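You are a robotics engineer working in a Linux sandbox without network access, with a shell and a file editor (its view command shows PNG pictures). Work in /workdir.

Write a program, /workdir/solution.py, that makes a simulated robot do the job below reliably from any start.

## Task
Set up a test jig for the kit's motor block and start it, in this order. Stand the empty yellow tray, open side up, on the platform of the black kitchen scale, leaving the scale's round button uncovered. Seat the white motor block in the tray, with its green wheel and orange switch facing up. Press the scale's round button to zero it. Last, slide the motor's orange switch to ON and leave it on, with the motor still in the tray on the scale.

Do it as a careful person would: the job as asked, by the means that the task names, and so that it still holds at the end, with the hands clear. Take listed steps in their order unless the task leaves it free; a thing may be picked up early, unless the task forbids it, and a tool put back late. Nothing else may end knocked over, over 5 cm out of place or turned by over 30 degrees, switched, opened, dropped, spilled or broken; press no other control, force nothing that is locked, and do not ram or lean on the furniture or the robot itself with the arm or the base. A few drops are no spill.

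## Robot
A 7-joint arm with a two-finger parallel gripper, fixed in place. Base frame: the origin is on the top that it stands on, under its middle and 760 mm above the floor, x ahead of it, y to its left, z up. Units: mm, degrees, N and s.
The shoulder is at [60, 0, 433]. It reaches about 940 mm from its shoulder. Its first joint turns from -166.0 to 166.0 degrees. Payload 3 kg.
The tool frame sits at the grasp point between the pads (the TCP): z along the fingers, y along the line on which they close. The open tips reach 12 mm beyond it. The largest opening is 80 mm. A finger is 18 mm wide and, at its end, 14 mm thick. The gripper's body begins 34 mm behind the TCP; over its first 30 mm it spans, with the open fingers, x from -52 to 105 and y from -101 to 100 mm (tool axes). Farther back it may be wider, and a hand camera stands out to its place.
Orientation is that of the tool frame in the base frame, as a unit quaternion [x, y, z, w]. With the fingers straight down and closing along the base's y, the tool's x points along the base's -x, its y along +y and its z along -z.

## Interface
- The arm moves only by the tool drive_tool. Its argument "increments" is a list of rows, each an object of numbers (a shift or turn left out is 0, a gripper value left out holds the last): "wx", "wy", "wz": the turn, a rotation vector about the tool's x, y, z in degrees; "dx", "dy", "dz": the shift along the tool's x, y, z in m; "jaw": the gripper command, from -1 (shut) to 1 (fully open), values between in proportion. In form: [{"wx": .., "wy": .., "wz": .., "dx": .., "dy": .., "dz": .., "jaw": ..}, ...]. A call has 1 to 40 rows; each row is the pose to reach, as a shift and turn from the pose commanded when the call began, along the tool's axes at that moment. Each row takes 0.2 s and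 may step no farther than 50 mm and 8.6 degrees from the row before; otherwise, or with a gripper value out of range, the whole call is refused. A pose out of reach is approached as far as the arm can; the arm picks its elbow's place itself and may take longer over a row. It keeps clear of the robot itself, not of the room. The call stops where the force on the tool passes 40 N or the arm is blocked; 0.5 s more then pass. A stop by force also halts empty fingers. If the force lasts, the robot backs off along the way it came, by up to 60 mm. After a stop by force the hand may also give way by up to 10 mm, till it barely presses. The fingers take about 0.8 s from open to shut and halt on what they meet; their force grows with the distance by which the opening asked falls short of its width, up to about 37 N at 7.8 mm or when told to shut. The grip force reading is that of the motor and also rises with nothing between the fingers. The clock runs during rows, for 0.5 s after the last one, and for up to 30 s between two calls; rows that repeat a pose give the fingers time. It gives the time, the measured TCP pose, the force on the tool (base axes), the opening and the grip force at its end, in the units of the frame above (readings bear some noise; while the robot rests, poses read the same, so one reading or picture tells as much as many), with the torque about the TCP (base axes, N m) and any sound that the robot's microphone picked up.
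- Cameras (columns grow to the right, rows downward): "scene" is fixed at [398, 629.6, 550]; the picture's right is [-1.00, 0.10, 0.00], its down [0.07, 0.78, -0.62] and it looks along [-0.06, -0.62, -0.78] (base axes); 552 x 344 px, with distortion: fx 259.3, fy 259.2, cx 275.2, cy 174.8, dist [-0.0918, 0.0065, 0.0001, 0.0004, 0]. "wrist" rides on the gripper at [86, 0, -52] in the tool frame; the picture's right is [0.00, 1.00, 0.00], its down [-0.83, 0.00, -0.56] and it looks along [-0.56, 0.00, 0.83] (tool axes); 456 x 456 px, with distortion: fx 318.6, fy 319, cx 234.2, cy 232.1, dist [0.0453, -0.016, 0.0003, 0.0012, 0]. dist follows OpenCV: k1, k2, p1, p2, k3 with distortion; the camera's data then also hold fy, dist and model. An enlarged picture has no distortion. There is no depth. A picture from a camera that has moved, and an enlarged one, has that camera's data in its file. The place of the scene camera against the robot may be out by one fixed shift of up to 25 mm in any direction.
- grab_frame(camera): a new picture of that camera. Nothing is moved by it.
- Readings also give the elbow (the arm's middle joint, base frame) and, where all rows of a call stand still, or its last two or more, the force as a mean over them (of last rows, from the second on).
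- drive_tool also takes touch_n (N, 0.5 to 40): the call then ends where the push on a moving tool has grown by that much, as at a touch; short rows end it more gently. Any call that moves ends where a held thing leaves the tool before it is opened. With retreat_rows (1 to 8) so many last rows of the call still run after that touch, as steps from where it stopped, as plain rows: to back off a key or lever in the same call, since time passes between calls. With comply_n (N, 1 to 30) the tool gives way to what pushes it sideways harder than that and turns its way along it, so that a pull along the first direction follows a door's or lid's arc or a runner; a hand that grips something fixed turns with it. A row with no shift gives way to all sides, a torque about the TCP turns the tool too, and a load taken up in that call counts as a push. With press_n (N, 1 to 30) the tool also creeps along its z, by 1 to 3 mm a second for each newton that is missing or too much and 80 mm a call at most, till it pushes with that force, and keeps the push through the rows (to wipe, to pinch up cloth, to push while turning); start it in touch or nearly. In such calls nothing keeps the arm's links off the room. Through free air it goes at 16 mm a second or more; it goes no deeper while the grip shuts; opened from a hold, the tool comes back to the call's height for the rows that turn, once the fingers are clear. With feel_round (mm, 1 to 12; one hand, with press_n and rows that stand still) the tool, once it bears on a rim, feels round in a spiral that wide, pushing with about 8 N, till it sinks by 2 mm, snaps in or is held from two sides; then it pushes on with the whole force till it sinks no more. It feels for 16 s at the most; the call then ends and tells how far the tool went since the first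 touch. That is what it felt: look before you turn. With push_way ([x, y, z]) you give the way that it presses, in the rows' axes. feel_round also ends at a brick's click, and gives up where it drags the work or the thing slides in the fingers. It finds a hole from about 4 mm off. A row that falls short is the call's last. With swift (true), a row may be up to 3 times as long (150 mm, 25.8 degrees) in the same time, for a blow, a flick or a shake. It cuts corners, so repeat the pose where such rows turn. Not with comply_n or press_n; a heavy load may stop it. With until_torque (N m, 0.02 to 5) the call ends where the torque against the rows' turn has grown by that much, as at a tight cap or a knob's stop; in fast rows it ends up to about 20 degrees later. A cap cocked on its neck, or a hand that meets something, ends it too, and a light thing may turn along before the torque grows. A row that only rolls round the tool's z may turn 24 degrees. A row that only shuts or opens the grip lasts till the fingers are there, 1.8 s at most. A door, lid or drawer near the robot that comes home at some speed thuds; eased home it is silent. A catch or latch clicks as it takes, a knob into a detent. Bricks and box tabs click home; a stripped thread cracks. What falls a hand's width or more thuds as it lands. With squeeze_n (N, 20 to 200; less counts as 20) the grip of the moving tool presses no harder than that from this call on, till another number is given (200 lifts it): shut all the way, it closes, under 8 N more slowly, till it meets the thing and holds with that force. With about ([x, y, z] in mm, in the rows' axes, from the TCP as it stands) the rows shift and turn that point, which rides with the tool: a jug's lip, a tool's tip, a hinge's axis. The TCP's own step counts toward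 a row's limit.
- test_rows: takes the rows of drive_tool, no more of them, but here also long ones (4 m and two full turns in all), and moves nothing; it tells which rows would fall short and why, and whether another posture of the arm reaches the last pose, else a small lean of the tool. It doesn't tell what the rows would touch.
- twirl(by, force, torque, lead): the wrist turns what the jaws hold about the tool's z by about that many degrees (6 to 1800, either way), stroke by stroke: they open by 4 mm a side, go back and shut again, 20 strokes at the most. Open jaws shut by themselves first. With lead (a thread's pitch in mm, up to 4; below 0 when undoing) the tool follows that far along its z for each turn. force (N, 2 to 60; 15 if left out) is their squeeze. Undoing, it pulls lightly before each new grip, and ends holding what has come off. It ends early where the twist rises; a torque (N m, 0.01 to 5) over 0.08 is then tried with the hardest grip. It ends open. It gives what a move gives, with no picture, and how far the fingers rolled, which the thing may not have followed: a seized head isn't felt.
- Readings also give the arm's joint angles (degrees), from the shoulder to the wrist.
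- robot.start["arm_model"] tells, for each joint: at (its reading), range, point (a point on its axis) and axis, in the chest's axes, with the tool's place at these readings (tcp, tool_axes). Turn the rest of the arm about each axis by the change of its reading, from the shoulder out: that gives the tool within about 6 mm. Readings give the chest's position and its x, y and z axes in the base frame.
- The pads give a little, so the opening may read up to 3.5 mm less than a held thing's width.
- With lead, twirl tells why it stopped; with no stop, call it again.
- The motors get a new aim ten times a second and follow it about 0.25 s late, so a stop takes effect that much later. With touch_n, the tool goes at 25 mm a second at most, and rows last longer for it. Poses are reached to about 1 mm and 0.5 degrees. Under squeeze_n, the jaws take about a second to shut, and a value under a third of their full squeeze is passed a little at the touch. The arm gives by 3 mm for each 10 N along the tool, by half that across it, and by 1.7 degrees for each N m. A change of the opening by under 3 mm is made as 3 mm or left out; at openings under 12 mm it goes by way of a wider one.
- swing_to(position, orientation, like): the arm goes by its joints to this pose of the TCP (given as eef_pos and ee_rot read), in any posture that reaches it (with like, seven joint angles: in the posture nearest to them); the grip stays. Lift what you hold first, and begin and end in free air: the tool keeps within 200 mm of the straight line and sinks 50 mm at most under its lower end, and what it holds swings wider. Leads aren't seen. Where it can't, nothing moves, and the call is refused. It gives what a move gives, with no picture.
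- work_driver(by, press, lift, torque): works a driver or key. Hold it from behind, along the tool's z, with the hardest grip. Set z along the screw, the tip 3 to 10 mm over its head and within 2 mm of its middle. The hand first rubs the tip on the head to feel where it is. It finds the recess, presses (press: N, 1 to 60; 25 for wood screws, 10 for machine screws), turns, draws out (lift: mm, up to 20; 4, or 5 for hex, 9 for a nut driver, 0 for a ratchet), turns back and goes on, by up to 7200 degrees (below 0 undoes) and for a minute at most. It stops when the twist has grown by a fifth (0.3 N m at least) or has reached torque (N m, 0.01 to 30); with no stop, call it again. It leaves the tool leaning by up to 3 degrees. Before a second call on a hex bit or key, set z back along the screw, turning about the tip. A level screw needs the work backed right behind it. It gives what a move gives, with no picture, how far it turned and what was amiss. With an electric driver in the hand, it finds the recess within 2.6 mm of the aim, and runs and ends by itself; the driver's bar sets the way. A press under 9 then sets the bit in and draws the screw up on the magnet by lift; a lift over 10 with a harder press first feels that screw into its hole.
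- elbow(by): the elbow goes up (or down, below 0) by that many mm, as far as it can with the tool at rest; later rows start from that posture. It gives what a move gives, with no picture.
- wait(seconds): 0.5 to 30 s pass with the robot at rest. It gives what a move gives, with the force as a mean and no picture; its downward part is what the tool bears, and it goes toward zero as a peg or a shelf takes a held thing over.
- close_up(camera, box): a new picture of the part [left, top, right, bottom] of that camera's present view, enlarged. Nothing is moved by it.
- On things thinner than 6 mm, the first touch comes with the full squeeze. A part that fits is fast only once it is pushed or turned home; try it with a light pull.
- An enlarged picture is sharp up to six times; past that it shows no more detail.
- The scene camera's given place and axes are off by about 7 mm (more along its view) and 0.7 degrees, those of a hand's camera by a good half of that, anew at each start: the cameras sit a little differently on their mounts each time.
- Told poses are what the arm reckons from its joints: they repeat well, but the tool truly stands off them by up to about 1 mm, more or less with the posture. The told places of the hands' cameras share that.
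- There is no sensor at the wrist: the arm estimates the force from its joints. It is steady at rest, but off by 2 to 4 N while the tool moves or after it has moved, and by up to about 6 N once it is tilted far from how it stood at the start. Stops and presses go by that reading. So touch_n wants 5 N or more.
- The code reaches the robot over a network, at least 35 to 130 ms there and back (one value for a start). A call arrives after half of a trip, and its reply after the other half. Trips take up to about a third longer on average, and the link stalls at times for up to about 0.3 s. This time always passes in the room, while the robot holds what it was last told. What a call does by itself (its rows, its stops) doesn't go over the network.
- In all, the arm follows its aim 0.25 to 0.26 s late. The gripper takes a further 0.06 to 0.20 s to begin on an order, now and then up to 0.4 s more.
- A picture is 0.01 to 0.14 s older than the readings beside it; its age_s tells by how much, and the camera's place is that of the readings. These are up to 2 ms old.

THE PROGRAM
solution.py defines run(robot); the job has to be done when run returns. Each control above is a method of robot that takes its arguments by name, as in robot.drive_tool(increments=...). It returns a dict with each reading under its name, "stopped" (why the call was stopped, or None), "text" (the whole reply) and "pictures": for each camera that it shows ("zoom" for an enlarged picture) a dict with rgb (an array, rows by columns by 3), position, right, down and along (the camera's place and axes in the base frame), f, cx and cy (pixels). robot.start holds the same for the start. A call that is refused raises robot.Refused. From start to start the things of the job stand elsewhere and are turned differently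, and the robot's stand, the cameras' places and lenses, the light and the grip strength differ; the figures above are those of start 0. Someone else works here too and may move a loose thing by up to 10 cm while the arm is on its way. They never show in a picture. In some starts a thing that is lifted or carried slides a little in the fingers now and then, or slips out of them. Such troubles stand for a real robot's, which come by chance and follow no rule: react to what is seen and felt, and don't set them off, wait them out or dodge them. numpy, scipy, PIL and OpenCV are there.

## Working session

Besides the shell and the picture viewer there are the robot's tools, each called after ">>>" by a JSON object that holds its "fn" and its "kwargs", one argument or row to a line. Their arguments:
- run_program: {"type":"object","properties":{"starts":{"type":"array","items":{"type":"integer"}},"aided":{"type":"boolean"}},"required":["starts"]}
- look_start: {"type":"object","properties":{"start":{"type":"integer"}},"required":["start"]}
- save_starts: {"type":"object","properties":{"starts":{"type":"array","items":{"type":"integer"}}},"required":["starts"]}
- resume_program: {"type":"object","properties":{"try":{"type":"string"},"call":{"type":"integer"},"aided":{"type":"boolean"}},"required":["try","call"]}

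Start 0 reads:
t: 0.0
eef_pos: [161.0, 458.2, 267.3]
ee_rot: [-0.001, 1.0, 0.001, 0.0]
force: [0.0, 0.0, 0.0]
moment: [0.0, 0.0, 0.0]
grip_width: 80.0
finger_force: 0.1
joint angles: [77.4, 2.5, 0.2, 143.2, 0.0, 34.2, 77.5]
elbow: [81.0, 94.0, 745.0]
chest position: [-0.0, -0.1, 433.1]
chest axes: [[1.0, 0.0, 0.0], [0.0, 1.0, 0.0], [0.0, 0.0, 1.0]]
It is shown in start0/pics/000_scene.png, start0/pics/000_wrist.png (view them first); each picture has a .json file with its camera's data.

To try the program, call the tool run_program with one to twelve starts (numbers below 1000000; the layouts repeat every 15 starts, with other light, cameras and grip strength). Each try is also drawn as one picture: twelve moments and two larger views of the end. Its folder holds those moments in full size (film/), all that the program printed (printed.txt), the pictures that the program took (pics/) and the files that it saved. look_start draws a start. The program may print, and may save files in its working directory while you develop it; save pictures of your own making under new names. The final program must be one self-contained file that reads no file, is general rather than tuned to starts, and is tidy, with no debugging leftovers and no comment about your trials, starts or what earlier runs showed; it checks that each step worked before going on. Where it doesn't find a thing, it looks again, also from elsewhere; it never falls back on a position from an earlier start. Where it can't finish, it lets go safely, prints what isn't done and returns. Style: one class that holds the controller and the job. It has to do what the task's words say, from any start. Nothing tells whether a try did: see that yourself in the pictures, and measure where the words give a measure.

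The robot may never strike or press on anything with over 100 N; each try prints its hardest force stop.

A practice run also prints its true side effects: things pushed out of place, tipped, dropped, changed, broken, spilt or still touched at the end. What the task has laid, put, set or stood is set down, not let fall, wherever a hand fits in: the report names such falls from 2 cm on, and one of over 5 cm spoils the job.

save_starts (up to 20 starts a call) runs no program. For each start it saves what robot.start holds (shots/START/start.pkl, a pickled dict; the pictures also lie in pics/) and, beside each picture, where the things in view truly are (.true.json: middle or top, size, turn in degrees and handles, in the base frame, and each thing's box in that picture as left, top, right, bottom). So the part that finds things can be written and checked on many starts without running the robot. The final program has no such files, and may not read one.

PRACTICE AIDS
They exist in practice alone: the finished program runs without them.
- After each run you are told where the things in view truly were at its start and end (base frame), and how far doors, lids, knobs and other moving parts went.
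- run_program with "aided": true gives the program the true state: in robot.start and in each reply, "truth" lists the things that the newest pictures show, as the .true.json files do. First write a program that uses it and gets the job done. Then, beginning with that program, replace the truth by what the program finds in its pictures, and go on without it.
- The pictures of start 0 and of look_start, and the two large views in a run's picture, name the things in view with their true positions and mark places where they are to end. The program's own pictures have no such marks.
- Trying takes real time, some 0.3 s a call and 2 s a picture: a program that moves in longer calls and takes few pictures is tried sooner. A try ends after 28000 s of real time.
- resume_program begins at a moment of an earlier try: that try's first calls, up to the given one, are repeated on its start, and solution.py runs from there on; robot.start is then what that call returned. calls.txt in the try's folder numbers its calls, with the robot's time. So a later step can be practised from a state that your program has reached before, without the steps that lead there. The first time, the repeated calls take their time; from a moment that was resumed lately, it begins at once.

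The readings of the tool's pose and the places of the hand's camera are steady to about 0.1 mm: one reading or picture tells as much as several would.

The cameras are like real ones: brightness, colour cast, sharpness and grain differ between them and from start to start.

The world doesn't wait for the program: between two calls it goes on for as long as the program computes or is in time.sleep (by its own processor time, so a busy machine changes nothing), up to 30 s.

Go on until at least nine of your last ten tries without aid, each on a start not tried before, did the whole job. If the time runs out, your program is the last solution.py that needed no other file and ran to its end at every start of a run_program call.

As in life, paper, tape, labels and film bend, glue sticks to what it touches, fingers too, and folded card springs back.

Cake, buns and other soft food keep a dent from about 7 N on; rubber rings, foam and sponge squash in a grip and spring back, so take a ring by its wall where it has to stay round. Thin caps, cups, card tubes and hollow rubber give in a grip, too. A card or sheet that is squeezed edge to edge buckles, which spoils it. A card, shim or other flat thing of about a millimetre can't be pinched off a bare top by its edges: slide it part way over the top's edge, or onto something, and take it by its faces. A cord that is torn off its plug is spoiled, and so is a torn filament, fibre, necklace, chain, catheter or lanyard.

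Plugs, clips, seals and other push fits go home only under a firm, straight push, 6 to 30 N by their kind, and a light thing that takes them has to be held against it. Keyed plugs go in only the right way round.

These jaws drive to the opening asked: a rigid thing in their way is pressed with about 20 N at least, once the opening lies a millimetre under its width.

```bash
cd /workdir; ls -laR . | head -50; cat start0/pics/*.json; nproc; python3 -c "import cv2, scipy, numpy; print(cv2.__version__, scipy.__version__, numpy.__version__)"
```

```text
.:
total 16
drwxr-xr-x  4 agent agent 4096 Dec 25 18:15 .
drwxr-xr-x 22 root  root  4096 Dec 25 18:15 ..
drwxr-xr-x  2 agent agent 4096 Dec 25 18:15 pics
drwxr-xr-x  3 agent agent 4096 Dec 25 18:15 start0

./pics:
total 8
drwxr-xr-x 2 agent agent 4096 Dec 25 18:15 .
drwxr-xr-x 4 agent agent 4096 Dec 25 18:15 ..

./start0:
total 12
drwxr-xr-x 3 agent agent 4096 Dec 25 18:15 .
drwxr-xr-x 4 agent agent 4096 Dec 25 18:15 ..
drwxr-xr-x 2 agent agent 4096 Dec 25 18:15 pics

./start0/pics:
total 624
drwxr-xr-x 2 agent agent   4096 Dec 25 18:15 .
drwxr-xr-x 3 agent agent   4096 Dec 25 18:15 ..
-rw-r--r-- 1 agent agent    273 Jan  1  1970 000_scene.json
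-rw-r--r-- 1 agent agent 310595 Jan  1  1970 000_scene.png
-rw-r--r-- 1 agent agent    269 Jan  1  1970 000_wrist.json
-rw-r--r-- 1 agent agent 308783 Jan  1  1970 000_wrist.png
{"position": [398.0, 629.6, 550.0], "right": [-0.9955, 0.0951, 0.0], "down": [0.0746, 0.7813, -0.6197], "along": [-0.0589, -0.6168, -0.7849], "f": 259.3, "cx": 275.2, "cy": 174.8, "fy": 259.2, "dist": [-0.0918, 0.0065, 0.0001, 0.0004, 0], "model": "radial", "age_s": 0.072}{"position": [75.3, 457.9, 317.4], "right": [-0.0008, 1.0, 0.0024], "down": [0.8261, -0.0007, 0.5634], "along": [0.5634, 0.0024, -0.8261], "f": 318.6, "cx": 234.2, "cy": 232.1, "fy": 319.0, "dist": [0.0453, -0.016, 0.0003, 0.0012, 0], "model": "radial", "age_s": 0.088}2
4.12.0 1.16.1 2.3.5
```

View /workdir/start0/pics/000_scene.png

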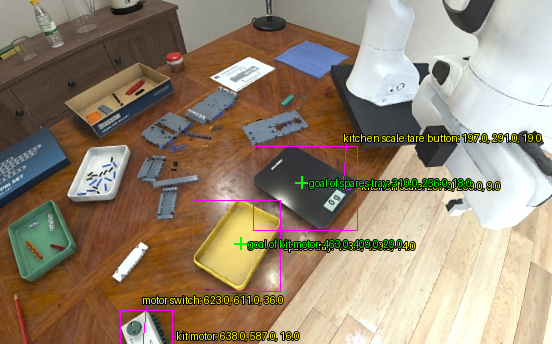

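View /workdir/start0/pics/000_wrist.png

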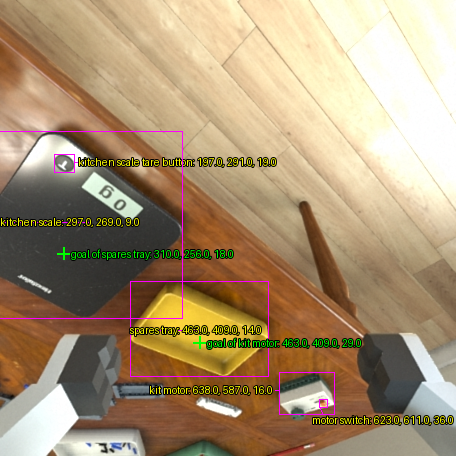

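>>> {"fn": "save_starts", "kwargs": {
  "starts": [0,1,2,3,4,5,6,7,8,9,10,11,12,13,14]
}}

```text
shots/0: start.pkl, pics/000_scene.true.json, pics/000_wrist.true.json
shots/1: start.pkl, pics/000_scene.true.json, pics/000_wrist.true.json
shots/2: start.pkl, pics/000_scene.true.json, pics/000_wrist.true.json
shots/3: start.pkl, pics/000_scene.true.json, pics/000_wrist.true.json
shots/4: start.pkl, pics/000_scene.true.json, pics/000_wrist.true.json
shots/5: start.pkl, pics/000_scene.true.json, pics/000_wrist.true.json
shots/6: start.pkl, pics/000_scene.true.json, pics/000_wrist.true.json
shots/7: start.pkl, pics/000_scene.true.json, pics/000_wrist.true.json
shots/8: start.pkl, pics/000_scene.true.json, pics/000_wrist.true.json
shots/9: start.pkl, pics/000_scene.true.json, pics/000_wrist.true.json
shots/10: start.pkl, pics/000_scene.true.json, pics/000_wrist.true.json
shots/11: start.pkl, pics/000_scene.true.json, pics/000_wrist.true.json
shots/12: start.pkl, pics/000_scene.true.json, pics/000_wrist.true.json
shots/13: start.pkl, pics/000_scene.true.json, pics/000_wrist.true.json
shots/14: start.pkl, pics/000_scene.true.json, pics/000_wrist.true.json
```

```bash
cd /workdir; ls -R shots/0 pics; cat shots/0/pics/000_scene.true.json; echo; cat shots/0/pics/000_wrist.true.json; echo; python3 -c "
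import pickle
d=pickle.load(open('shots/0/start.pkl','rb'))
for k,v in d.items():
    if k!='pictures': print(k,':',v)
for k,v in d['pictures'].items():
    print(k,{a:(b if a!='rgb' else b.shape) for a,b in v.items()})
"
```

```text
pics:

shots/0:
pics
start.pkl

shots/0/pics:
000_scene.json
000_scene.png
000_scene.true.json
000_wrist.json
000_wrist.png
000_wrist.true.json
{"time_s": 0.0, "things": [{"name": "spares tray", "centre": [463.0, 409.0, 14.0], "size": [170.0, 120.0, 28.0], "yaw": 56.0, "tilt": 0, "foot_top_z": [0.0, 28.0], "box": [193, 200, 280, 291]}, {"name": "kitchen scale pan", "top": [310.0, 256.0, 18.0], "size": [146.0, 140.0], "yaw": -135.0}, {"name": "kit motor", "centre": [638.0, 587.0, 16.0], "size": [80.0, 63.0, 32.0], "yaw": -58.0, "tilt": 0, "foot_top_z": [0.0, 32.0], "box": [120, 310, 172, 372]}, {"name": "spares tray", "top": [463.0, 409.0, 4.0], "size": [154.0, 104.0], "yaw": 56.0}, {"name": "kitchen scale tare button", "centre": [197.0, 291.0, 19.0], "handles": [[197.0, 291.0, 21.0]], "moves": "slides", "axis": [0.0, 0.0, -1.0], "now": -0.0, "shut_open": [0.0, 2.0], "box": [343, 182, 350, 189]}, {"name": "motor switch", "centre": [623.0, 611.0, 36.0], "moves": "slides", "axis": [0.52, -0.85, 0.0], "now": 0.0, "shut_open": [0.0, 12.0], "box": [142, 349, 151, 359]}, {"name": "kitchen scale", "centre": [297.0, 269.0, 9.0], "size": [170.0, 220.0, 18.0], "yaw": -135.0, "tilt": 0, "foot_top_z": [0.0, 18.0], "box": [253, 146, 357, 230]}]}
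{"time_s": 0.0, "things": [{"name": "spares tray", "centre": [463.0, 409.0, 14.0], "size": [170.0, 120.0, 28.0], "yaw": 56.0, "tilt": 0, "foot_top_z": [0.0, 28.0], "box": [130, 281, 268, 376]}, {"name": "kitchen scale pan", "top": [310.0, 256.0, 18.0], "size": [146.0, 140.0], "yaw": -135.0}, {"name": "kit motor", "centre": [638.0, 587.0, 16.0], "size": [80.0, 63.0, 32.0], "yaw": -58.0, "tilt": 0, "foot_top_z": [0.0, 32.0], "box": [279, 372, 334, 414]}, {"name": "spares tray", "top": [463.0, 409.0, 4.0], "size": [154.0, 104.0], "yaw": 56.0}, {"name": "kitchen scale tare button", "centre": [197.0, 291.0, 19.0], "handles": [[197.0, 291.0, 21.0]], "moves": "slides", "axis": [0.0, 0.0, -1.0], "now": -0.0, "shut_open": [0.0, 2.0], "box": [54, 154, 74, 172]}, {"name": "motor switch", "centre": [623.0, 611.0, 36.0], "moves": "slides", "axis": [0.52, -0.85, 0.0], "now": 0.0, "shut_open": [0.0, 12.0], "box": [319, 399, 327, 407]}, {"name": "kitchen scale", "centre": [297.0, 269.0, 9.0], "size": [170.0, 220.0, 18.0], "yaw": -135.0, "tilt": 0, "foot_top_z": [0.0, 18.0], "box": [-1, 131, 182, 318]}]}
stopped : None
text : t: 0.0
eef_pos: [161.0, 458.2, 267.3]
ee_rot: [-0.001, 1.0, 0.001, 0.0]
force: [0.0, 0.0, 0.0]
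moment: [0.0, 0.0, 0.0]
grip_width: 80.0
finger_force: 0.1
joint angles: [77.4, 2.5, 0.2, 143.2, 0.0, 34.2, 77.5]
elbow: [81.0, 94.0, 745.0]
chest position: [-0.0, -0.1, 433.1]
chest axes: [[1.0, 0.0, 0.0], [0.0, 1.0, 0.0], [0.0, 0.0, 1.0]]
t : 0.0
eef_pos : [161.0, 458.2, 267.3]
ee_rot : [-0.001, 1.0, 0.001, 0.0]
force : [0.0, 0.0, 0.0]
moment : [0.0, 0.0, 0.0]
grip_width : 80.0
finger_force : 0.1
joint angles : [77.4, 2.5, 0.2, 143.2, 0.0, 34.2, 77.5]
elbow : [81.0, 94.0, 745.0]
chest position : [-0.0, -0.1, 433.1]
chest axes : [[1.0, 0.0, 0.0], [0.0, 1.0, 0.0], [0.0, 0.0, 1.0]]
arm_model : {'at': [77.35, 2.54, 0.21, 143.19, -0.04, 34.2, 77.53], 'range': [[-164.0, 164.0], [-99.0, 99.0], [-164.0, 164.0], [6.0, 174.0], [-164.0, 164.0], [-33.0, 179.0], [-209.0, 119.0]], 'point': [[60.0, 0.0, 0.0], [60.0, 0.0, 0.0], [63.1, 13.7, 315.7], [80.8, 94.2, 312.1], [142.0, 371.9, 41.2], [142.0, 371.9, 41.2], [160.9, 458.0, -65.7]], 'axis': [[0.0, 0.0, 1.0], [-0.9757, 0.2189, 0.0], [0.0097, 0.0433, 0.999], [-0.9766, 0.2153, 0.0002], [0.1211, 0.5499, -0.8264], [-0.9767, 0.2147, -0.0003], [0.0005, 0.0012, -1.0]], 'slides': [False, False, False, False, False, False, False], 'tcp': [161.0, 458.1, -165.7], 'tool_axes': [[-1.0, -0.0013, -0.0005], [-0.0013, 1.0, 0.0012], [0.0005, 0.0012, -1.0]]}
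scene {'position': array([398. , 629.6, 550. ]), 'right': array([-0.9955,  0.0951,  0.    ]), 'down': array([ 0.0746,  0.7813, -0.6197]), 'along': array([-0.0589, -0.6168, -0.7849]), 'f': 259.3, 'cx': 275.2, 'cy': 174.8, 'fy': 259.2, 'dist': array([-0.0918,  0.0065,  0.0001,  0.0004,  0.    ]), 'model': 'radial', 'age_s': 0.072, 'rgb': (344, 552, 3)}
wrist {'position': array([ 75.3, 457.9, 317.4]), 'right': array([-8.0e-04,  1.0e+00,  2.4e-03]), 'down': array([ 8.261e-01, -7.000e-04,  5.634e-01]), 'along': array([ 0.5634,  0.0024, -0.8261]), 'f': 318.6, 'cx': 234.2, 'cy': 232.1, 'fy': 319.0, 'dist': array([ 0.0453, -0.016 ,  0.0003,  0.0012,  0.    ]), 'model': 'radial', 'age_s': 0.088, 'rgb': (456, 456, 3)}
```

```bash
cd /workdir; python3 -c "
import pickle, json, numpy as np
from PIL import Image
for s in range(15):
    d=pickle.load(open(f'shots/{s}/start.pkl','rb'))
    print('---',s,d['eef_pos'],d['ee_rot'],d['joint angles'],'scene',d['pictures']['scene']['position'],d['pictures']['scene']['along'], d['pictures']['scene']['rgb'].shape, d['pictures']['scene']['f'], d['pictures']['wrist']['rgb'].shape, d['pictures']['wrist']['f'])
    th={}
    for c in ['scene','wrist']:
        for t in json.load(open(f'shots/{s}/pics/000_{c}.true.json'))['things']:
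            k=t['name']+('_top' if 'top' in t else '')
            th[k]=t
    for k,t in sorted(th.items()):
        print('   ',k,{a:b for a,b in t.items() if a not in('name','box','moves','foot_top_z')})
ims=[pickle.load(open(f'shots/{s}/start.pkl','rb'))['pictures']['scene']['rgb'] for s in range(15)]
H=max(i.shape[0] for i in ims);W=max(i.shape[1] for i in ims)
def mont(ims,c,name):
    H=max(i.shape[0] for i in ims);W=max(i.shape[1] for i in ims)
    r=(len(ims)+c-1)//c
    M=np.zeros((r*H,c*W,3),np.uint8)
    for k,i in enumerate(ims): M[k//c*H:k//c*H+i.shape[0],k%c*W:k%c*W+i.shape[1]]=i
    Image.fromarray(M).save(name)
mont(ims,3,'/tmp/sc.png')
ims=[pickle.load(open(f'shots/{s}/start.pkl','rb'))['pictures']['wrist']['rgb'] for s in range(15)]
mont(ims,4,'/tmp/wr.png')
"
```

```text
--- 0 [161.0, 458.2, 267.3] [-0.001, 1.0, 0.001, 0.0] [77.4, 2.5, 0.2, 143.2, 0.0, 34.2, 77.5] scene [398.  629.6 550. ] [-0.0589 -0.6168 -0.7849] (344, 552, 3) 259.3 (456, 456, 3) 318.6
    kit motor {'centre': [638.0, 587.0, 16.0], 'size': [80.0, 63.0, 32.0], 'yaw': -58.0, 'tilt': 0}
    kitchen scale {'centre': [297.0, 269.0, 9.0], 'size': [170.0, 220.0, 18.0], 'yaw': -135.0, 'tilt': 0}
    kitchen scale pan_top {'top': [310.0, 256.0, 18.0], 'size': [146.0, 140.0], 'yaw': -135.0}
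    kitchen scale tare button {'centre': [197.0, 291.0, 19.0], 'handles': [[197.0, 291.0, 21.0]], 'axis': [0.0, 0.0, -1.0], 'now': -0.0, 'shut_open': [0.0, 2.0]}
    motor switch {'centre': [623.0, 611.0, 36.0], 'axis': [0.52, -0.85, 0.0], 'now': 0.0, 'shut_open': [0.0, 12.0]}
    spares tray {'centre': [463.0, 409.0, 14.0], 'size': [170.0, 120.0, 28.0], 'yaw': 56.0, 'tilt': 0}
    spares tray_top {'top': [463.0, 409.0, 4.0], 'size': [154.0, 104.0], 'yaw': 56.0}
--- 1 [454.5, 327.0, 338.2] [0.0, 1.0, 0.0, 0.0] [39.4, 0.9, 0.2, 132.2, 0.0, 46.9, 39.7] scene [237.6 652.9 708. ] [ 0.5279  0.0875 -0.8448] (344, 552, 3) 282.1 (456, 456, 3) 318.6
    fifteen-hole beam {'centre': [697.0, 298.0, 4.0], 'size': [119.0, 7.0, 8.0], 'yaw': -175.0, 'tilt': 90}
    kit motor {'centre': [447.0, 545.0, 16.0], 'size': [80.0, 63.0, 32.0], 'yaw': -116.0, 'tilt': 0}
    kitchen scale {'centre': [368.0, 339.0, 9.0], 'size': [170.0, 220.0, 18.0], 'yaw': -135.0, 'tilt': 0}
    kitchen scale pan_top {'top': [380.0, 327.0, 18.0], 'size': [146.0, 140.0], 'yaw': -135.0}
    kitchen scale tare button {'centre': [268.0, 361.0, 19.0], 'handles': [[268.0, 361.0, 21.0]], 'axis': [0.0, 0.0, -1.0], 'now': -0.0, 'shut_open': [0.0, 2.0]}
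    motor rotor {'centre': [438.0, 527.0, 42.0], 'axis': [0.0, 0.0, 1.0], 'pivot': [438.0, 527.0, 43.0], 'now': -0.0, 'shut_open': [0.0, 360.0]}
    motor switch {'centre': [459.0, 570.0, 36.0], 'axis': [-0.44, -0.9, 0.0], 'now': 0.0, 'shut_open': [0.0, 12.0]}
    spares tray {'centre': [560.0, 446.0, 14.0], 'size': [170.0, 120.0, 28.0], 'yaw': -163.0, 'tilt': 0}
    spares tray_top {'top': [560.0, 446.0, 4.0], 'size': [154.0, 104.0], 'yaw': -163.0}
    wing section back left panel {'centre': [473.0, 108.0, 4.0], 'size': [88.0, 40.0, 8.0], 'yaw': -160.0, 'tilt': 0}
    wing section front left panel {'centre': [454.0, 161.0, 4.0], 'size': [88.0, 24.0, 8.0], 'yaw': -160.0, 'tilt': 0}
    wing section front right panel {'centre': [371.0, 131.0, 4.0], 'size': [88.0, 24.0, 8.0], 'yaw': -160.0, 'tilt': 0}
    wing section long pin {'centre': [362.0, 110.0, 4.0], 'size': [24.0, 5.0, 5.0], 'yaw': -70.0, 'tilt': 0}
    wing section middle panel {'centre': [462.0, 138.0, 4.0], 'size': [88.0, 24.0, 8.0], 'yaw': -160.0, 'tilt': 0}
    wing section slot beam {'centre': [377.0, 116.0, 4.0], 'size': [55.0, 8.0, 8.0], 'yaw': -160.0, 'tilt': 0}
--- 2 [401.0, 331.3, 278.7] [0.0, 1.0, 0.0, 0.0] [44.0, 2.0, 0.1, 141.7, 0.0, 36.4, 44.1] scene [ 69.1 509.8 710.8] [ 0.5773  0.2959 -0.761 ] (344, 552, 3) 270.4 (456, 456, 3) 318.6
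    fifteen-hole beam {'centre': [665.0, 255.0, 4.0], 'size': [119.0, 7.0, 8.0], 'yaw': -175.0, 'tilt': 90}
    kit motor {'centre': [654.0, 554.0, 16.0], 'size': [80.0, 63.0, 32.0], 'yaw': 175.0, 'tilt': 0}
    kitchen scale {'centre': [332.0, 304.0, 9.0], 'size': [170.0, 220.0, 18.0], 'yaw': -135.0, 'tilt': 0}
    kitchen scale pan_top {'top': [345.0, 291.0, 18.0], 'size': [146.0, 140.0], 'yaw': -135.0}
    kitchen scale tare button {'centre': [233.0, 326.0, 19.0], 'handles': [[233.0, 326.0, 21.0]], 'axis': [0.0, 0.0, -1.0], 'now': -0.0, 'shut_open': [0.0, 2.0]}
    motor rotor {'centre': [634.0, 556.0, 42.0], 'axis': [0.0, 0.0, 1.0], 'pivot': [634.0, 556.0, 43.0], 'now': 0.0, 'shut_open': [0.0, 360.0]}
    spares tray {'centre': [472.0, 464.0, 14.0], 'size': [170.0, 120.0, 28.0], 'yaw': 133.0, 'tilt': 0}
    spares tray_top {'top': [472.0, 464.0, 4.0], 'size': [154.0, 104.0], 'yaw': 133.0}
    wide panel {'centre': [675.0, 324.0, 4.0], 'size': [88.0, 40.0, 8.0], 'yaw': -90.0, 'tilt': 180}
    wing section back left panel {'centre': [438.0, 73.0, 4.0], 'size': [88.0, 40.0, 8.0], 'yaw': -160.0, 'tilt': 0}
    wing section back right panel {'centre': [355.0, 43.0, 4.0], 'size': [88.0, 40.0, 8.0], 'yaw': -160.0, 'tilt': 0}
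    wing section front left panel {'centre': [419.0, 126.0, 4.0], 'size': [88.0, 24.0, 8.0], 'yaw': -160.0, 'tilt': 0}
    wing section front right panel {'centre': [336.0, 95.0, 4.0], 'size': [88.0, 24.0, 8.0], 'yaw': -160.0, 'tilt': 0}
    wing section middle panel {'centre': [427.0, 103.0, 4.0], 'size': [88.0, 24.0, 8.0], 'yaw': -160.0, 'tilt': 0}
    wing section slot beam {'centre': [341.0, 80.0, 4.0], 'size': [55.0, 8.0, 8.0], 'yaw': -160.0, 'tilt': 0}
--- 3 [467.6, 50.7, 317.4] [0.0, 1.0, 0.0, 0.0] [4.7, -13.2, 2.5, 152.1, 0.9, 41.2, 6.4] scene [ 67.6 481.7 554.6] [ 0.5299 -0.5512 -0.6445] (344, 552, 3) 277.9 (456, 456, 3) 318.6
    kit motor {'centre': [586.0, 644.0, 16.0], 'size': [80.0, 63.0, 32.0], 'yaw': -13.0, 'tilt': 0}
    kitchen scale pan_top {'top': [310.0, 256.0, 18.0], 'size': [146.0, 140.0], 'yaw': -135.0}
    kitchen scale tare button {'centre': [197.0, 291.0, 19.0], 'handles': [[197.0, 291.0, 21.0]], 'axis': [0.0, 0.0, -1.0], 'now': -0.0, 'shut_open': [0.0, 2.0]}
    large section long pin {'centre': [526.0, -41.0, 4.0], 'size': [24.0, 5.0, 5.0], 'yaw': 141.0, 'tilt': 0}
    motor switch {'centre': [559.0, 651.0, 36.0], 'axis': [0.97, -0.22, 0.0], 'now': 0.0, 'shut_open': [0.0, 12.0]}
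    short pin {'centre': [398.0, 4.0, 2.0], 'size': [16.0, 5.0, 5.0], 'yaw': -157.0, 'tilt': 0}
    spares tray {'centre': [433.0, 412.0, 14.0], 'size': [170.0, 120.0, 28.0], 'yaw': -72.0, 'tilt': 0}
    spares tray_top {'top': [433.0, 412.0, 4.0], 'size': [154.0, 104.0], 'yaw': -72.0}
    wing section back left panel {'centre': [403.0, 38.0, 4.0], 'size': [88.0, 40.0, 8.0], 'yaw': -160.0, 'tilt': 0}
    wing section front left panel {'centre': [383.0, 90.0, 4.0], 'size': [88.0, 24.0, 8.0], 'yaw': -160.0, 'tilt': 0}
    wing section left edge pin {'centre': [432.0, 27.0, 4.0], 'size': [16.0, 5.0, 5.0], 'yaw': -70.0, 'tilt': 0}
    wing section middle panel {'centre': [392.0, 68.0, 4.0], 'size': [88.0, 24.0, 8.0], 'yaw': -160.0, 'tilt': 0}
    wing section right edge pin {'centre': [387.0, 11.0, 4.0], 'size': [16.0, 5.0, 5.0], 'yaw': -70.0, 'tilt': 0}
--- 4 [302.1, 302.8, 324.2] [0.0, 1.0, 0.0, 0.0] [48.7, -18.2, 2.8, 155.8, 1.3, 42.4, 50.4] scene [  73.3 -489.7  714.8] [ 0.7034  0.3095 -0.6399] (344, 552, 3) 292.8 (456, 456, 3) 318.6
    kit motor {'centre': [901.0, 11.0, 16.0], 'size': [80.0, 63.0, 32.0], 'yaw': 156.0, 'tilt': 0}
    kitchen scale pan_top {'top': [450.0, -38.0, 18.0], 'size': [146.0, 140.0], 'yaw': 180.0}
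    kitchen scale tare button {'centre': [395.0, 66.0, 19.0], 'handles': [[395.0, 66.0, 21.0]], 'axis': [0.0, 0.0, -1.0], 'now': -0.0, 'shut_open': [0.0, 2.0]}
    motor switch {'centre': [926.0, -1.0, 36.0], 'axis': [-0.91, 0.41, 0.0], 'now': 0.0, 'shut_open': [0.0, 12.0]}
    spares tray {'centre': [634.0, 10.0, 14.0], 'size': [170.0, 120.0, 28.0], 'yaw': -78.0, 'tilt': 0}
    spares tray_top {'top': [634.0, 10.0, 4.0], 'size': [154.0, 104.0], 'yaw': -78.0}
--- 5 [153.0, 533.5, 337.1] [0.0, 1.0, 0.0, 0.0] [79.5, 5.6, 0.6, 126.4, -0.1, 48.1, 80.2] scene [ 414.9 -623.5  562.8] [ 0.4506  0.7978 -0.4005] (344, 552, 3) 312.2 (456, 456, 3) 318.6
    kit motor {'centre': [626.0, 556.0, 16.0], 'size': [80.0, 63.0, 32.0], 'yaw': -179.0, 'tilt': 0}
    kitchen scale {'centre': [297.0, 269.0, 9.0], 'size': [170.0, 220.0, 18.0], 'yaw': -135.0, 'tilt': 0}
    kitchen scale pan_top {'top': [310.0, 256.0, 18.0], 'size': [146.0, 140.0], 'yaw': -135.0}
    kitchen scale tare button {'centre': [197.0, 291.0, 19.0], 'handles': [[197.0, 291.0, 21.0]], 'axis': [0.0, 0.0, -1.0], 'now': -0.0, 'shut_open': [0.0, 2.0]}
    motor switch {'centre': [654.0, 557.0, 36.0], 'axis': [-1.0, -0.02, 0.0], 'now': 0.0, 'shut_open': [0.0, 12.0]}
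    spares tray {'centre': [479.0, 423.0, 14.0], 'size': [170.0, 120.0, 28.0], 'yaw': -90.0, 'tilt': 0}
    spares tray_top {'top': [479.0, 423.0, 4.0], 'size': [154.0, 104.0], 'yaw': -90.0}
--- 6 [352.2, 398.7, 331.7] [-0.001, 1.0, 0.0, 0.0] [52.5, -1.2, 1.2, 136.1, 0.1, 45.2, 53.6] scene [390.3 635.1 548. ] [-0.2914 -0.4489 -0.8447] (344, 552, 3) 270.3 (456, 456, 3) 318.6
    kit motor {'centre': [550.0, 550.0, 16.0], 'size': [80.0, 63.0, 32.0], 'yaw': -44.0, 'tilt': 0}
    kitchen scale {'centre': [332.0, 304.0, 9.0], 'size': [170.0, 220.0, 18.0], 'yaw': -135.0, 'tilt': 0}
    kitchen scale pan_top {'top': [345.0, 291.0, 18.0], 'size': [146.0, 140.0], 'yaw': -135.0}
    kitchen scale tare button {'centre': [233.0, 326.0, 19.0], 'handles': [[233.0, 326.0, 21.0]], 'axis': [0.0, 0.0, -1.0], 'now': -0.0, 'shut_open': [0.0, 2.0]}
    motor rotor {'centre': [564.0, 536.0, 42.0], 'axis': [0.0, 0.0, 1.0], 'pivot': [564.0, 536.0, 43.0], 'now': 0.0, 'shut_open': [0.0, 360.0]}
    motor switch {'centre': [530.0, 570.0, 36.0], 'axis': [0.72, -0.69, 0.0], 'now': 0.0, 'shut_open': [0.0, 12.0]}
    spares tray {'centre': [557.0, 383.0, 14.0], 'size': [170.0, 120.0, 28.0], 'yaw': -129.0, 'tilt': 0}
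    spares tray_top {'top': [557.0, 383.0, 4.0], 'size': [154.0, 104.0], 'yaw': -129.0}
    wing section front left panel {'centre': [419.0, 126.0, 4.0], 'size': [88.0, 24.0, 8.0], 'yaw': -160.0, 'tilt': 0}
    wing section front right panel {'centre': [336.0, 95.0, 4.0], 'size': [88.0, 24.0, 8.0], 'yaw': -160.0, 'tilt': 0}
    wing section middle panel {'centre': [427.0, 103.0, 4.0], 'size': [88.0, 24.0, 8.0], 'yaw': -160.0, 'tilt': 0}
--- 7 [456.6, 324.5, 321.7] [0.0, 1.0, 0.0, 0.0] [39.0, 2.6, 0.3, 133.0, 0.0, 44.4, 39.3] scene [  77.  -636.3  722.6] [ 0.8151  0.4125 -0.4067] (344, 552, 3) 296.1 (456, 456, 3) 318.6
    fifteen-hole beam {'centre': [665.0, 255.0, 4.0], 'size': [119.0, 7.0, 8.0], 'yaw': -175.0, 'tilt': 90}
    kit motor {'centre': [519.0, 620.0, 16.0], 'size': [80.0, 63.0, 32.0], 'yaw': -112.0, 'tilt': 0}
    kitchen scale {'centre': [332.0, 304.0, 9.0], 'size': [170.0, 220.0, 18.0], 'yaw': -135.0, 'tilt': 0}
    kitchen scale pan_top {'top': [345.0, 291.0, 18.0], 'size': [146.0, 140.0], 'yaw': -135.0}
    kitchen scale tare button {'centre': [233.0, 326.0, 19.0], 'handles': [[233.0, 326.0, 21.0]], 'axis': [0.0, 0.0, -1.0], 'now': -0.0, 'shut_open': [0.0, 2.0]}
    motor rotor {'centre': [511.0, 601.0, 42.0], 'axis': [0.0, 0.0, 1.0], 'pivot': [511.0, 601.0, 43.0], 'now': 0.0, 'shut_open': [0.0, 360.0]}
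    short pin {'centre': [676.0, 196.0, 2.0], 'size': [16.0, 5.0, 5.0], 'yaw': 98.0, 'tilt': 0}
    spares tray {'centre': [432.0, 443.0, 14.0], 'size': [170.0, 120.0, 28.0], 'yaw': 142.0, 'tilt': 0}
    spares tray_top {'top': [432.0, 443.0, 4.0], 'size': [154.0, 104.0], 'yaw': 142.0}
    wide panel {'centre': [675.0, 324.0, 4.0], 'size': [88.0, 40.0, 8.0], 'yaw': -90.0, 'tilt': 180}
    wing section back left panel {'centre': [438.0, 73.0, 4.0], 'size': [88.0, 40.0, 8.0], 'yaw': -160.0, 'tilt': 0}
    wing section front left panel {'centre': [419.0, 126.0, 4.0], 'size': [88.0, 24.0, 8.0], 'yaw': -160.0, 'tilt': 0}
    wing section middle panel {'centre': [427.0, 103.0, 4.0], 'size': [88.0, 24.0, 8.0], 'yaw': -160.0, 'tilt': 0}
--- 8 [463.3, 314.3, 293.4] [0.0, 1.0, 0.0, 0.0] [37.0, 5.4, 0.9, 134.3, -0.1, 40.3, 38.0] scene [237.2 641.9 548.9] [ 0.5188 -0.2433 -0.8196] (344, 552, 3) 291.4 (456, 456, 3) 318.6
    fifteen-hole beam {'centre': [665.0, 255.0, 4.0], 'size': [119.0, 7.0, 8.0], 'yaw': -175.0, 'tilt': 90}
    kit motor {'centre': [556.0, 558.0, 16.0], 'size': [80.0, 63.0, 32.0], 'yaw': 30.0, 'tilt': 0}
    kitchen scale {'centre': [332.0, 304.0, 9.0], 'size': [170.0, 220.0, 18.0], 'yaw': -135.0, 'tilt': 0}
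    kitchen scale pan_top {'top': [345.0, 291.0, 18.0], 'size': [146.0, 140.0], 'yaw': -135.0}
    kitchen scale tare button {'centre': [233.0, 326.0, 19.0], 'handles': [[233.0, 326.0, 21.0]], 'axis': [0.0, 0.0, -1.0], 'now': -0.0, 'shut_open': [0.0, 2.0]}
    motor rotor {'centre': [574.0, 568.0, 42.0], 'axis': [0.0, 0.0, 1.0], 'pivot': [574.0, 568.0, 43.0], 'now': 0.0, 'shut_open': [0.0, 360.0]}
    motor switch {'centre': [532.0, 544.0, 36.0], 'axis': [0.87, 0.5, 0.0], 'now': 0.0, 'shut_open': [0.0, 12.0]}
    short pin {'centre': [670.0, 195.0, 2.0], 'size': [16.0, 5.0, 5.0], 'yaw': 99.0, 'tilt': 0}
    spares tray {'centre': [486.0, 441.0, 14.0], 'size': [170.0, 120.0, 28.0], 'yaw': 131.0, 'tilt': 0}
    spares tray_top {'top': [486.0, 441.0, 4.0], 'size': [154.0, 104.0], 'yaw': 131.0}
    wide panel {'centre': [675.0, 324.0, 4.0], 'size': [88.0, 40.0, 8.0], 'yaw': -90.0, 'tilt': 180}
    wing section back left panel {'centre': [438.0, 73.0, 4.0], 'size': [88.0, 40.0, 8.0], 'yaw': -160.0, 'tilt': 0}
    wing section front left panel {'centre': [419.0, 126.0, 4.0], 'size': [88.0, 24.0, 8.0], 'yaw': -160.0, 'tilt': 0}
    wing section middle panel {'centre': [427.0, 103.0, 4.0], 'size': [88.0, 24.0, 8.0], 'yaw': -160.0, 'tilt': 0}
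--- 9 [184.0, 494.3, 332.2] [0.0, 1.0, 0.0, 0.0] [74.5, 1.1, 1.4, 133.1, -0.1, 45.8, 76.0] scene [ 391.  -473.1  558.9] [-0.2731  0.8133 -0.5138] (344, 552, 3) 308.3 (456, 456, 3) 318.6
    kit motor {'centre': [645.0, 507.0, 16.0], 'size': [80.0, 63.0, 32.0], 'yaw': -86.0, 'tilt': 0}
    kitchen scale {'centre': [332.0, 304.0, 9.0], 'size': [170.0, 220.0, 18.0], 'yaw': -135.0, 'tilt': 0}
    kitchen scale pan_top {'top': [345.0, 291.0, 18.0], 'size': [146.0, 140.0], 'yaw': -135.0}
    kitchen scale tare button {'centre': [233.0, 326.0, 19.0], 'handles': [[233.0, 326.0, 21.0]], 'axis': [0.0, 0.0, -1.0], 'now': -0.0, 'shut_open': [0.0, 2.0]}
    motor switch {'centre': [643.0, 535.0, 36.0], 'axis': [0.07, -1.0, 0.0], 'now': 0.0, 'shut_open': [0.0, 12.0]}
    spares tray {'centre': [542.0, 408.0, 14.0], 'size': [170.0, 120.0, 28.0], 'yaw': -34.0, 'tilt': 0}
    spares tray_top {'top': [542.0, 408.0, 4.0], 'size': [154.0, 104.0], 'yaw': -34.0}
--- 10 [405.8, 223.1, 243.9] [0.001, 1.0, 0.0, 0.0] [31.0, -2.1, 1.8, 154.2, 0.2, 27.8, 32.8] scene [230.1 620.3 565.1] [ 0.3023 -0.8938 -0.3313] (344, 552, 3) 280.8 (456, 456, 3) 318.6
    kit motor {'centre': [859.0, 35.0, 16.0], 'size': [80.0, 63.0, 32.0], 'yaw': 22.0, 'tilt': 0}
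    kitchen scale {'centre': [400.0, -20.0, 9.0], 'size': [170.0, 220.0, 18.0], 'yaw': 180.0, 'tilt': 0}
    kitchen scale pan_top {'top': [400.0, -38.0, 18.0], 'size': [146.0, 140.0], 'yaw': 180.0}
    kitchen scale tare button {'centre': [345.0, 66.0, 19.0], 'handles': [[345.0, 66.0, 21.0]], 'axis': [0.0, 0.0, -1.0], 'now': -0.0, 'shut_open': [0.0, 2.0]}
    motor switch {'centre': [833.0, 24.0, 36.0], 'axis': [0.92, 0.38, 0.0], 'now': 0.0, 'shut_open': [0.0, 12.0]}
    spares tray {'centre': [617.0, 21.0, 14.0], 'size': [170.0, 120.0, 28.0], 'yaw': -60.0, 'tilt': 0}
    spares tray_top {'top': [617.0, 21.0, 4.0], 'size': [154.0, 104.0], 'yaw': -60.0}
--- 11 [488.1, 168.6, 270.0] [0.0, 1.0, 0.0, 0.0] [20.6, 0.9, 0.9, 144.8, 0.0, 34.4, 21.5] scene [ 237.6 -629.   557.2] [ 0.5291  0.6328 -0.5653] (344, 552, 3) 292.9 (456, 456, 3) 318.6
    eleven-hole beam {'centre': [584.0, 58.0, 4.0], 'size': [87.0, 7.0, 8.0], 'yaw': 161.0, 'tilt': 0}
    fifteen-hole beam {'centre': [627.0, 227.0, 4.0], 'size': [119.0, 7.0, 8.0], 'yaw': -175.0, 'tilt': 90}
    kit motor {'centre': [568.0, 633.0, 16.0], 'size': [80.0, 63.0, 32.0], 'yaw': -115.0, 'tilt': 0}
    kitchen scale pan_top {'top': [310.0, 256.0, 18.0], 'size': [146.0, 140.0], 'yaw': -135.0}
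    long pin {'centre': [648.0, 96.0, 2.0], 'size': [24.0, 5.0, 5.0], 'yaw': 125.0, 'tilt': 0}
    short pin {'centre': [641.0, 160.0, 2.0], 'size': [16.0, 5.0, 5.0], 'yaw': 98.0, 'tilt': 0}
    spares tray {'centre': [485.0, 409.0, 14.0], 'size': [170.0, 120.0, 28.0], 'yaw': -31.0, 'tilt': 0}
    spares tray_top {'top': [485.0, 409.0, 4.0], 'size': [154.0, 104.0], 'yaw': -31.0}
    wing section back left panel {'centre': [403.0, 38.0, 4.0], 'size': [88.0, 40.0, 8.0], 'yaw': -160.0, 'tilt': 0}
    wing section front left panel {'centre': [383.0, 90.0, 4.0], 'size': [88.0, 24.0, 8.0], 'yaw': -160.0, 'tilt': 0}
    wing section left edge pin {'centre': [432.0, 27.0, 4.0], 'size': [16.0, 5.0, 5.0], 'yaw': -70.0, 'tilt': 0}
    wing section middle panel {'centre': [392.0, 68.0, 4.0], 'size': [88.0, 24.0, 8.0], 'yaw': -160.0, 'tilt': 0}
--- 12 [233.1, 421.7, 264.1] [0.0, 1.0, 0.0, 0.0] [67.7, 1.1, 0.0, 145.7, 0.0, 33.2, 67.7] scene [  74.4 -632.4  722.1] [ 0.7354  0.532  -0.4196] (344, 552, 3) 313.9 (456, 456, 3) 318.6
    kit motor {'centre': [521.0, 613.0, 16.0], 'size': [80.0, 63.0, 32.0], 'yaw': 17.0, 'tilt': 0}
    kitchen scale {'centre': [332.0, 304.0, 9.0], 'size': [170.0, 220.0, 18.0], 'yaw': -135.0, 'tilt': 0}
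    kitchen scale pan_top {'top': [345.0, 291.0, 18.0], 'size': [146.0, 140.0], 'yaw': -135.0}
    kitchen scale tare button {'centre': [233.0, 326.0, 19.0], 'handles': [[233.0, 326.0, 21.0]], 'axis': [0.0, 0.0, -1.0], 'now': -0.0, 'shut_open': [0.0, 2.0]}
    motor rotor {'centre': [540.0, 619.0, 42.0], 'axis': [0.0, 0.0, 1.0], 'pivot': [540.0, 619.0, 43.0], 'now': -0.0, 'shut_open': [0.0, 360.0]}
    motor switch {'centre': [494.0, 605.0, 36.0], 'axis': [0.96, 0.29, 0.0], 'now': 0.0, 'shut_open': [0.0, 12.0]}
    spares tray {'centre': [495.0, 424.0, 14.0], 'size': [170.0, 120.0, 28.0], 'yaw': -45.0, 'tilt': 0}
    spares tray_top {'top': [495.0, 424.0, 4.0], 'size': [154.0, 104.0], 'yaw': -45.0}
    wing section front left panel {'centre': [419.0, 126.0, 4.0], 'size': [88.0, 24.0, 8.0], 'yaw': -160.0, 'tilt': 0}
    wing section front right panel {'centre': [336.0, 95.0, 4.0], 'size': [88.0, 24.0, 8.0], 'yaw': -160.0, 'tilt': 0}
    wing section slot beam {'centre': [341.0, 80.0, 4.0], 'size': [55.0, 8.0, 8.0], 'yaw': -160.0, 'tilt': 0}
--- 13 [290.0, 386.9, 277.0] [0.0, 1.0, 0.0, 0.0] [58.0, -1.5, 1.3, 146.5, 0.1, 35.1, 59.2] scene [ 70.7 632.5 556.9] [ 0.6255 -0.5266 -0.5758] (344, 552, 3) 295.2 (456, 456, 3) 318.6
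    kit motor {'centre': [624.0, 525.0, 16.0], 'size': [80.0, 63.0, 32.0], 'yaw': -39.0, 'tilt': 0}
    kitchen scale {'centre': [368.0, 339.0, 9.0], 'size': [170.0, 220.0, 18.0], 'yaw': -135.0, 'tilt': 0}
    kitchen scale pan_top {'top': [380.0, 327.0, 18.0], 'size': [146.0, 140.0], 'yaw': -135.0}
    kitchen scale tare button {'centre': [268.0, 361.0, 19.0], 'handles': [[268.0, 361.0, 21.0]], 'axis': [0.0, 0.0, -1.0], 'now': -0.0, 'shut_open': [0.0, 2.0]}
    motor rotor {'centre': [639.0, 512.0, 42.0], 'axis': [0.0, 0.0, 1.0], 'pivot': [639.0, 512.0, 43.0], 'now': 0.0, 'shut_open': [0.0, 360.0]}
    motor switch {'centre': [602.0, 542.0, 36.0], 'axis': [0.77, -0.63, 0.0], 'now': 0.0, 'shut_open': [0.0, 12.0]}
    spares tray {'centre': [530.0, 460.0, 14.0], 'size': [170.0, 120.0, 28.0], 'yaw': -45.0, 'tilt': 0}
    spares tray_top {'top': [530.0, 460.0, 4.0], 'size': [154.0, 104.0], 'yaw': -45.0}
    wing section back left panel {'centre': [473.0, 108.0, 4.0], 'size': [88.0, 40.0, 8.0], 'yaw': -160.0, 'tilt': 0}
    wing section back right panel {'centre': [391.0, 78.0, 4.0], 'size': [88.0, 40.0, 8.0], 'yaw': -160.0, 'tilt': 0}
    wing section end beam {'centre': [337.0, 84.0, 4.0], 'size': [87.0, 7.0, 8.0], 'yaw': -70.0, 'tilt': 90}
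    wing section front left panel {'centre': [454.0, 161.0, 4.0], 'size': [88.0, 24.0, 8.0], 'yaw': -160.0, 'tilt': 0}
    wing section front right panel {'centre': [371.0, 131.0, 4.0], 'size': [88.0, 24.0, 8.0], 'yaw': -160.0, 'tilt': 0}
    wing section middle panel {'centre': [462.0, 138.0, 4.0], 'size': [88.0, 24.0, 8.0], 'yaw': -160.0, 'tilt': 0}
    wing section slot beam {'centre': [377.0, 116.0, 4.0], 'size': [55.0, 8.0, 8.0], 'yaw': -160.0, 'tilt': 0}
--- 14 [481.7, 58.4, 307.1] [0.0, 1.0, 0.0, 0.0] [5.6, -9.3, 2.4, 149.9, 0.6, 39.4, 7.5] scene [  58.4 -473.7  717.6] [ 0.2549  0.791  -0.5561] (344, 552, 3) 284.8 (456, 456, 3) 318.6
    kit motor {'centre': [641.0, 610.0, 16.0], 'size': [80.0, 63.0, 32.0], 'yaw': -121.0, 'tilt': 0}
    kitchen scale pan_top {'top': [345.0, 291.0, 18.0], 'size': [146.0, 140.0], 'yaw': -135.0}
    large section front beam {'centre': [551.0, -18.0, 4.0], 'size': [119.0, 7.0, 8.0], 'yaw': -129.0, 'tilt': 90}
    large section long pin {'centre': [577.0, 13.0, 4.0], 'size': [24.0, 5.0, 5.0], 'yaw': 141.0, 'tilt': 0}
    large section short pin {'centre': [538.0, -28.0, 4.0], 'size': [16.0, 5.0, 5.0], 'yaw': -39.0, 'tilt': 0}
    short pin {'centre': [433.0, 39.0, 2.0], 'size': [16.0, 5.0, 5.0], 'yaw': -157.0, 'tilt': 0}
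    spares tray {'centre': [505.0, 396.0, 14.0], 'size': [170.0, 120.0, 28.0], 'yaw': 159.0, 'tilt': 0}
    spares tray_top {'top': [505.0, 396.0, 4.0], 'size': [154.0, 104.0], 'yaw': 159.0}
    wing section back left panel {'centre': [438.0, 73.0, 4.0], 'size': [88.0, 40.0, 8.0], 'yaw': -160.0, 'tilt': 0}
    wing section front left panel {'centre': [419.0, 126.0, 4.0], 'size': [88.0, 24.0, 8.0], 'yaw': -160.0, 'tilt': 0}
    wing section left edge pin {'centre': [467.0, 62.0, 4.0], 'size': [16.0, 5.0, 5.0], 'yaw': -70.0, 'tilt': 0}
    wing section middle panel {'centre': [427.0, 103.0, 4.0], 'size': [88.0, 24.0, 8.0], 'yaw': -160.0, 'tilt': 0}
    wing section right edge pin {'centre': [422.0, 46.0, 4.0], 'size': [16.0, 5.0, 5.0], 'yaw': -70.0, 'tilt': 0}
```

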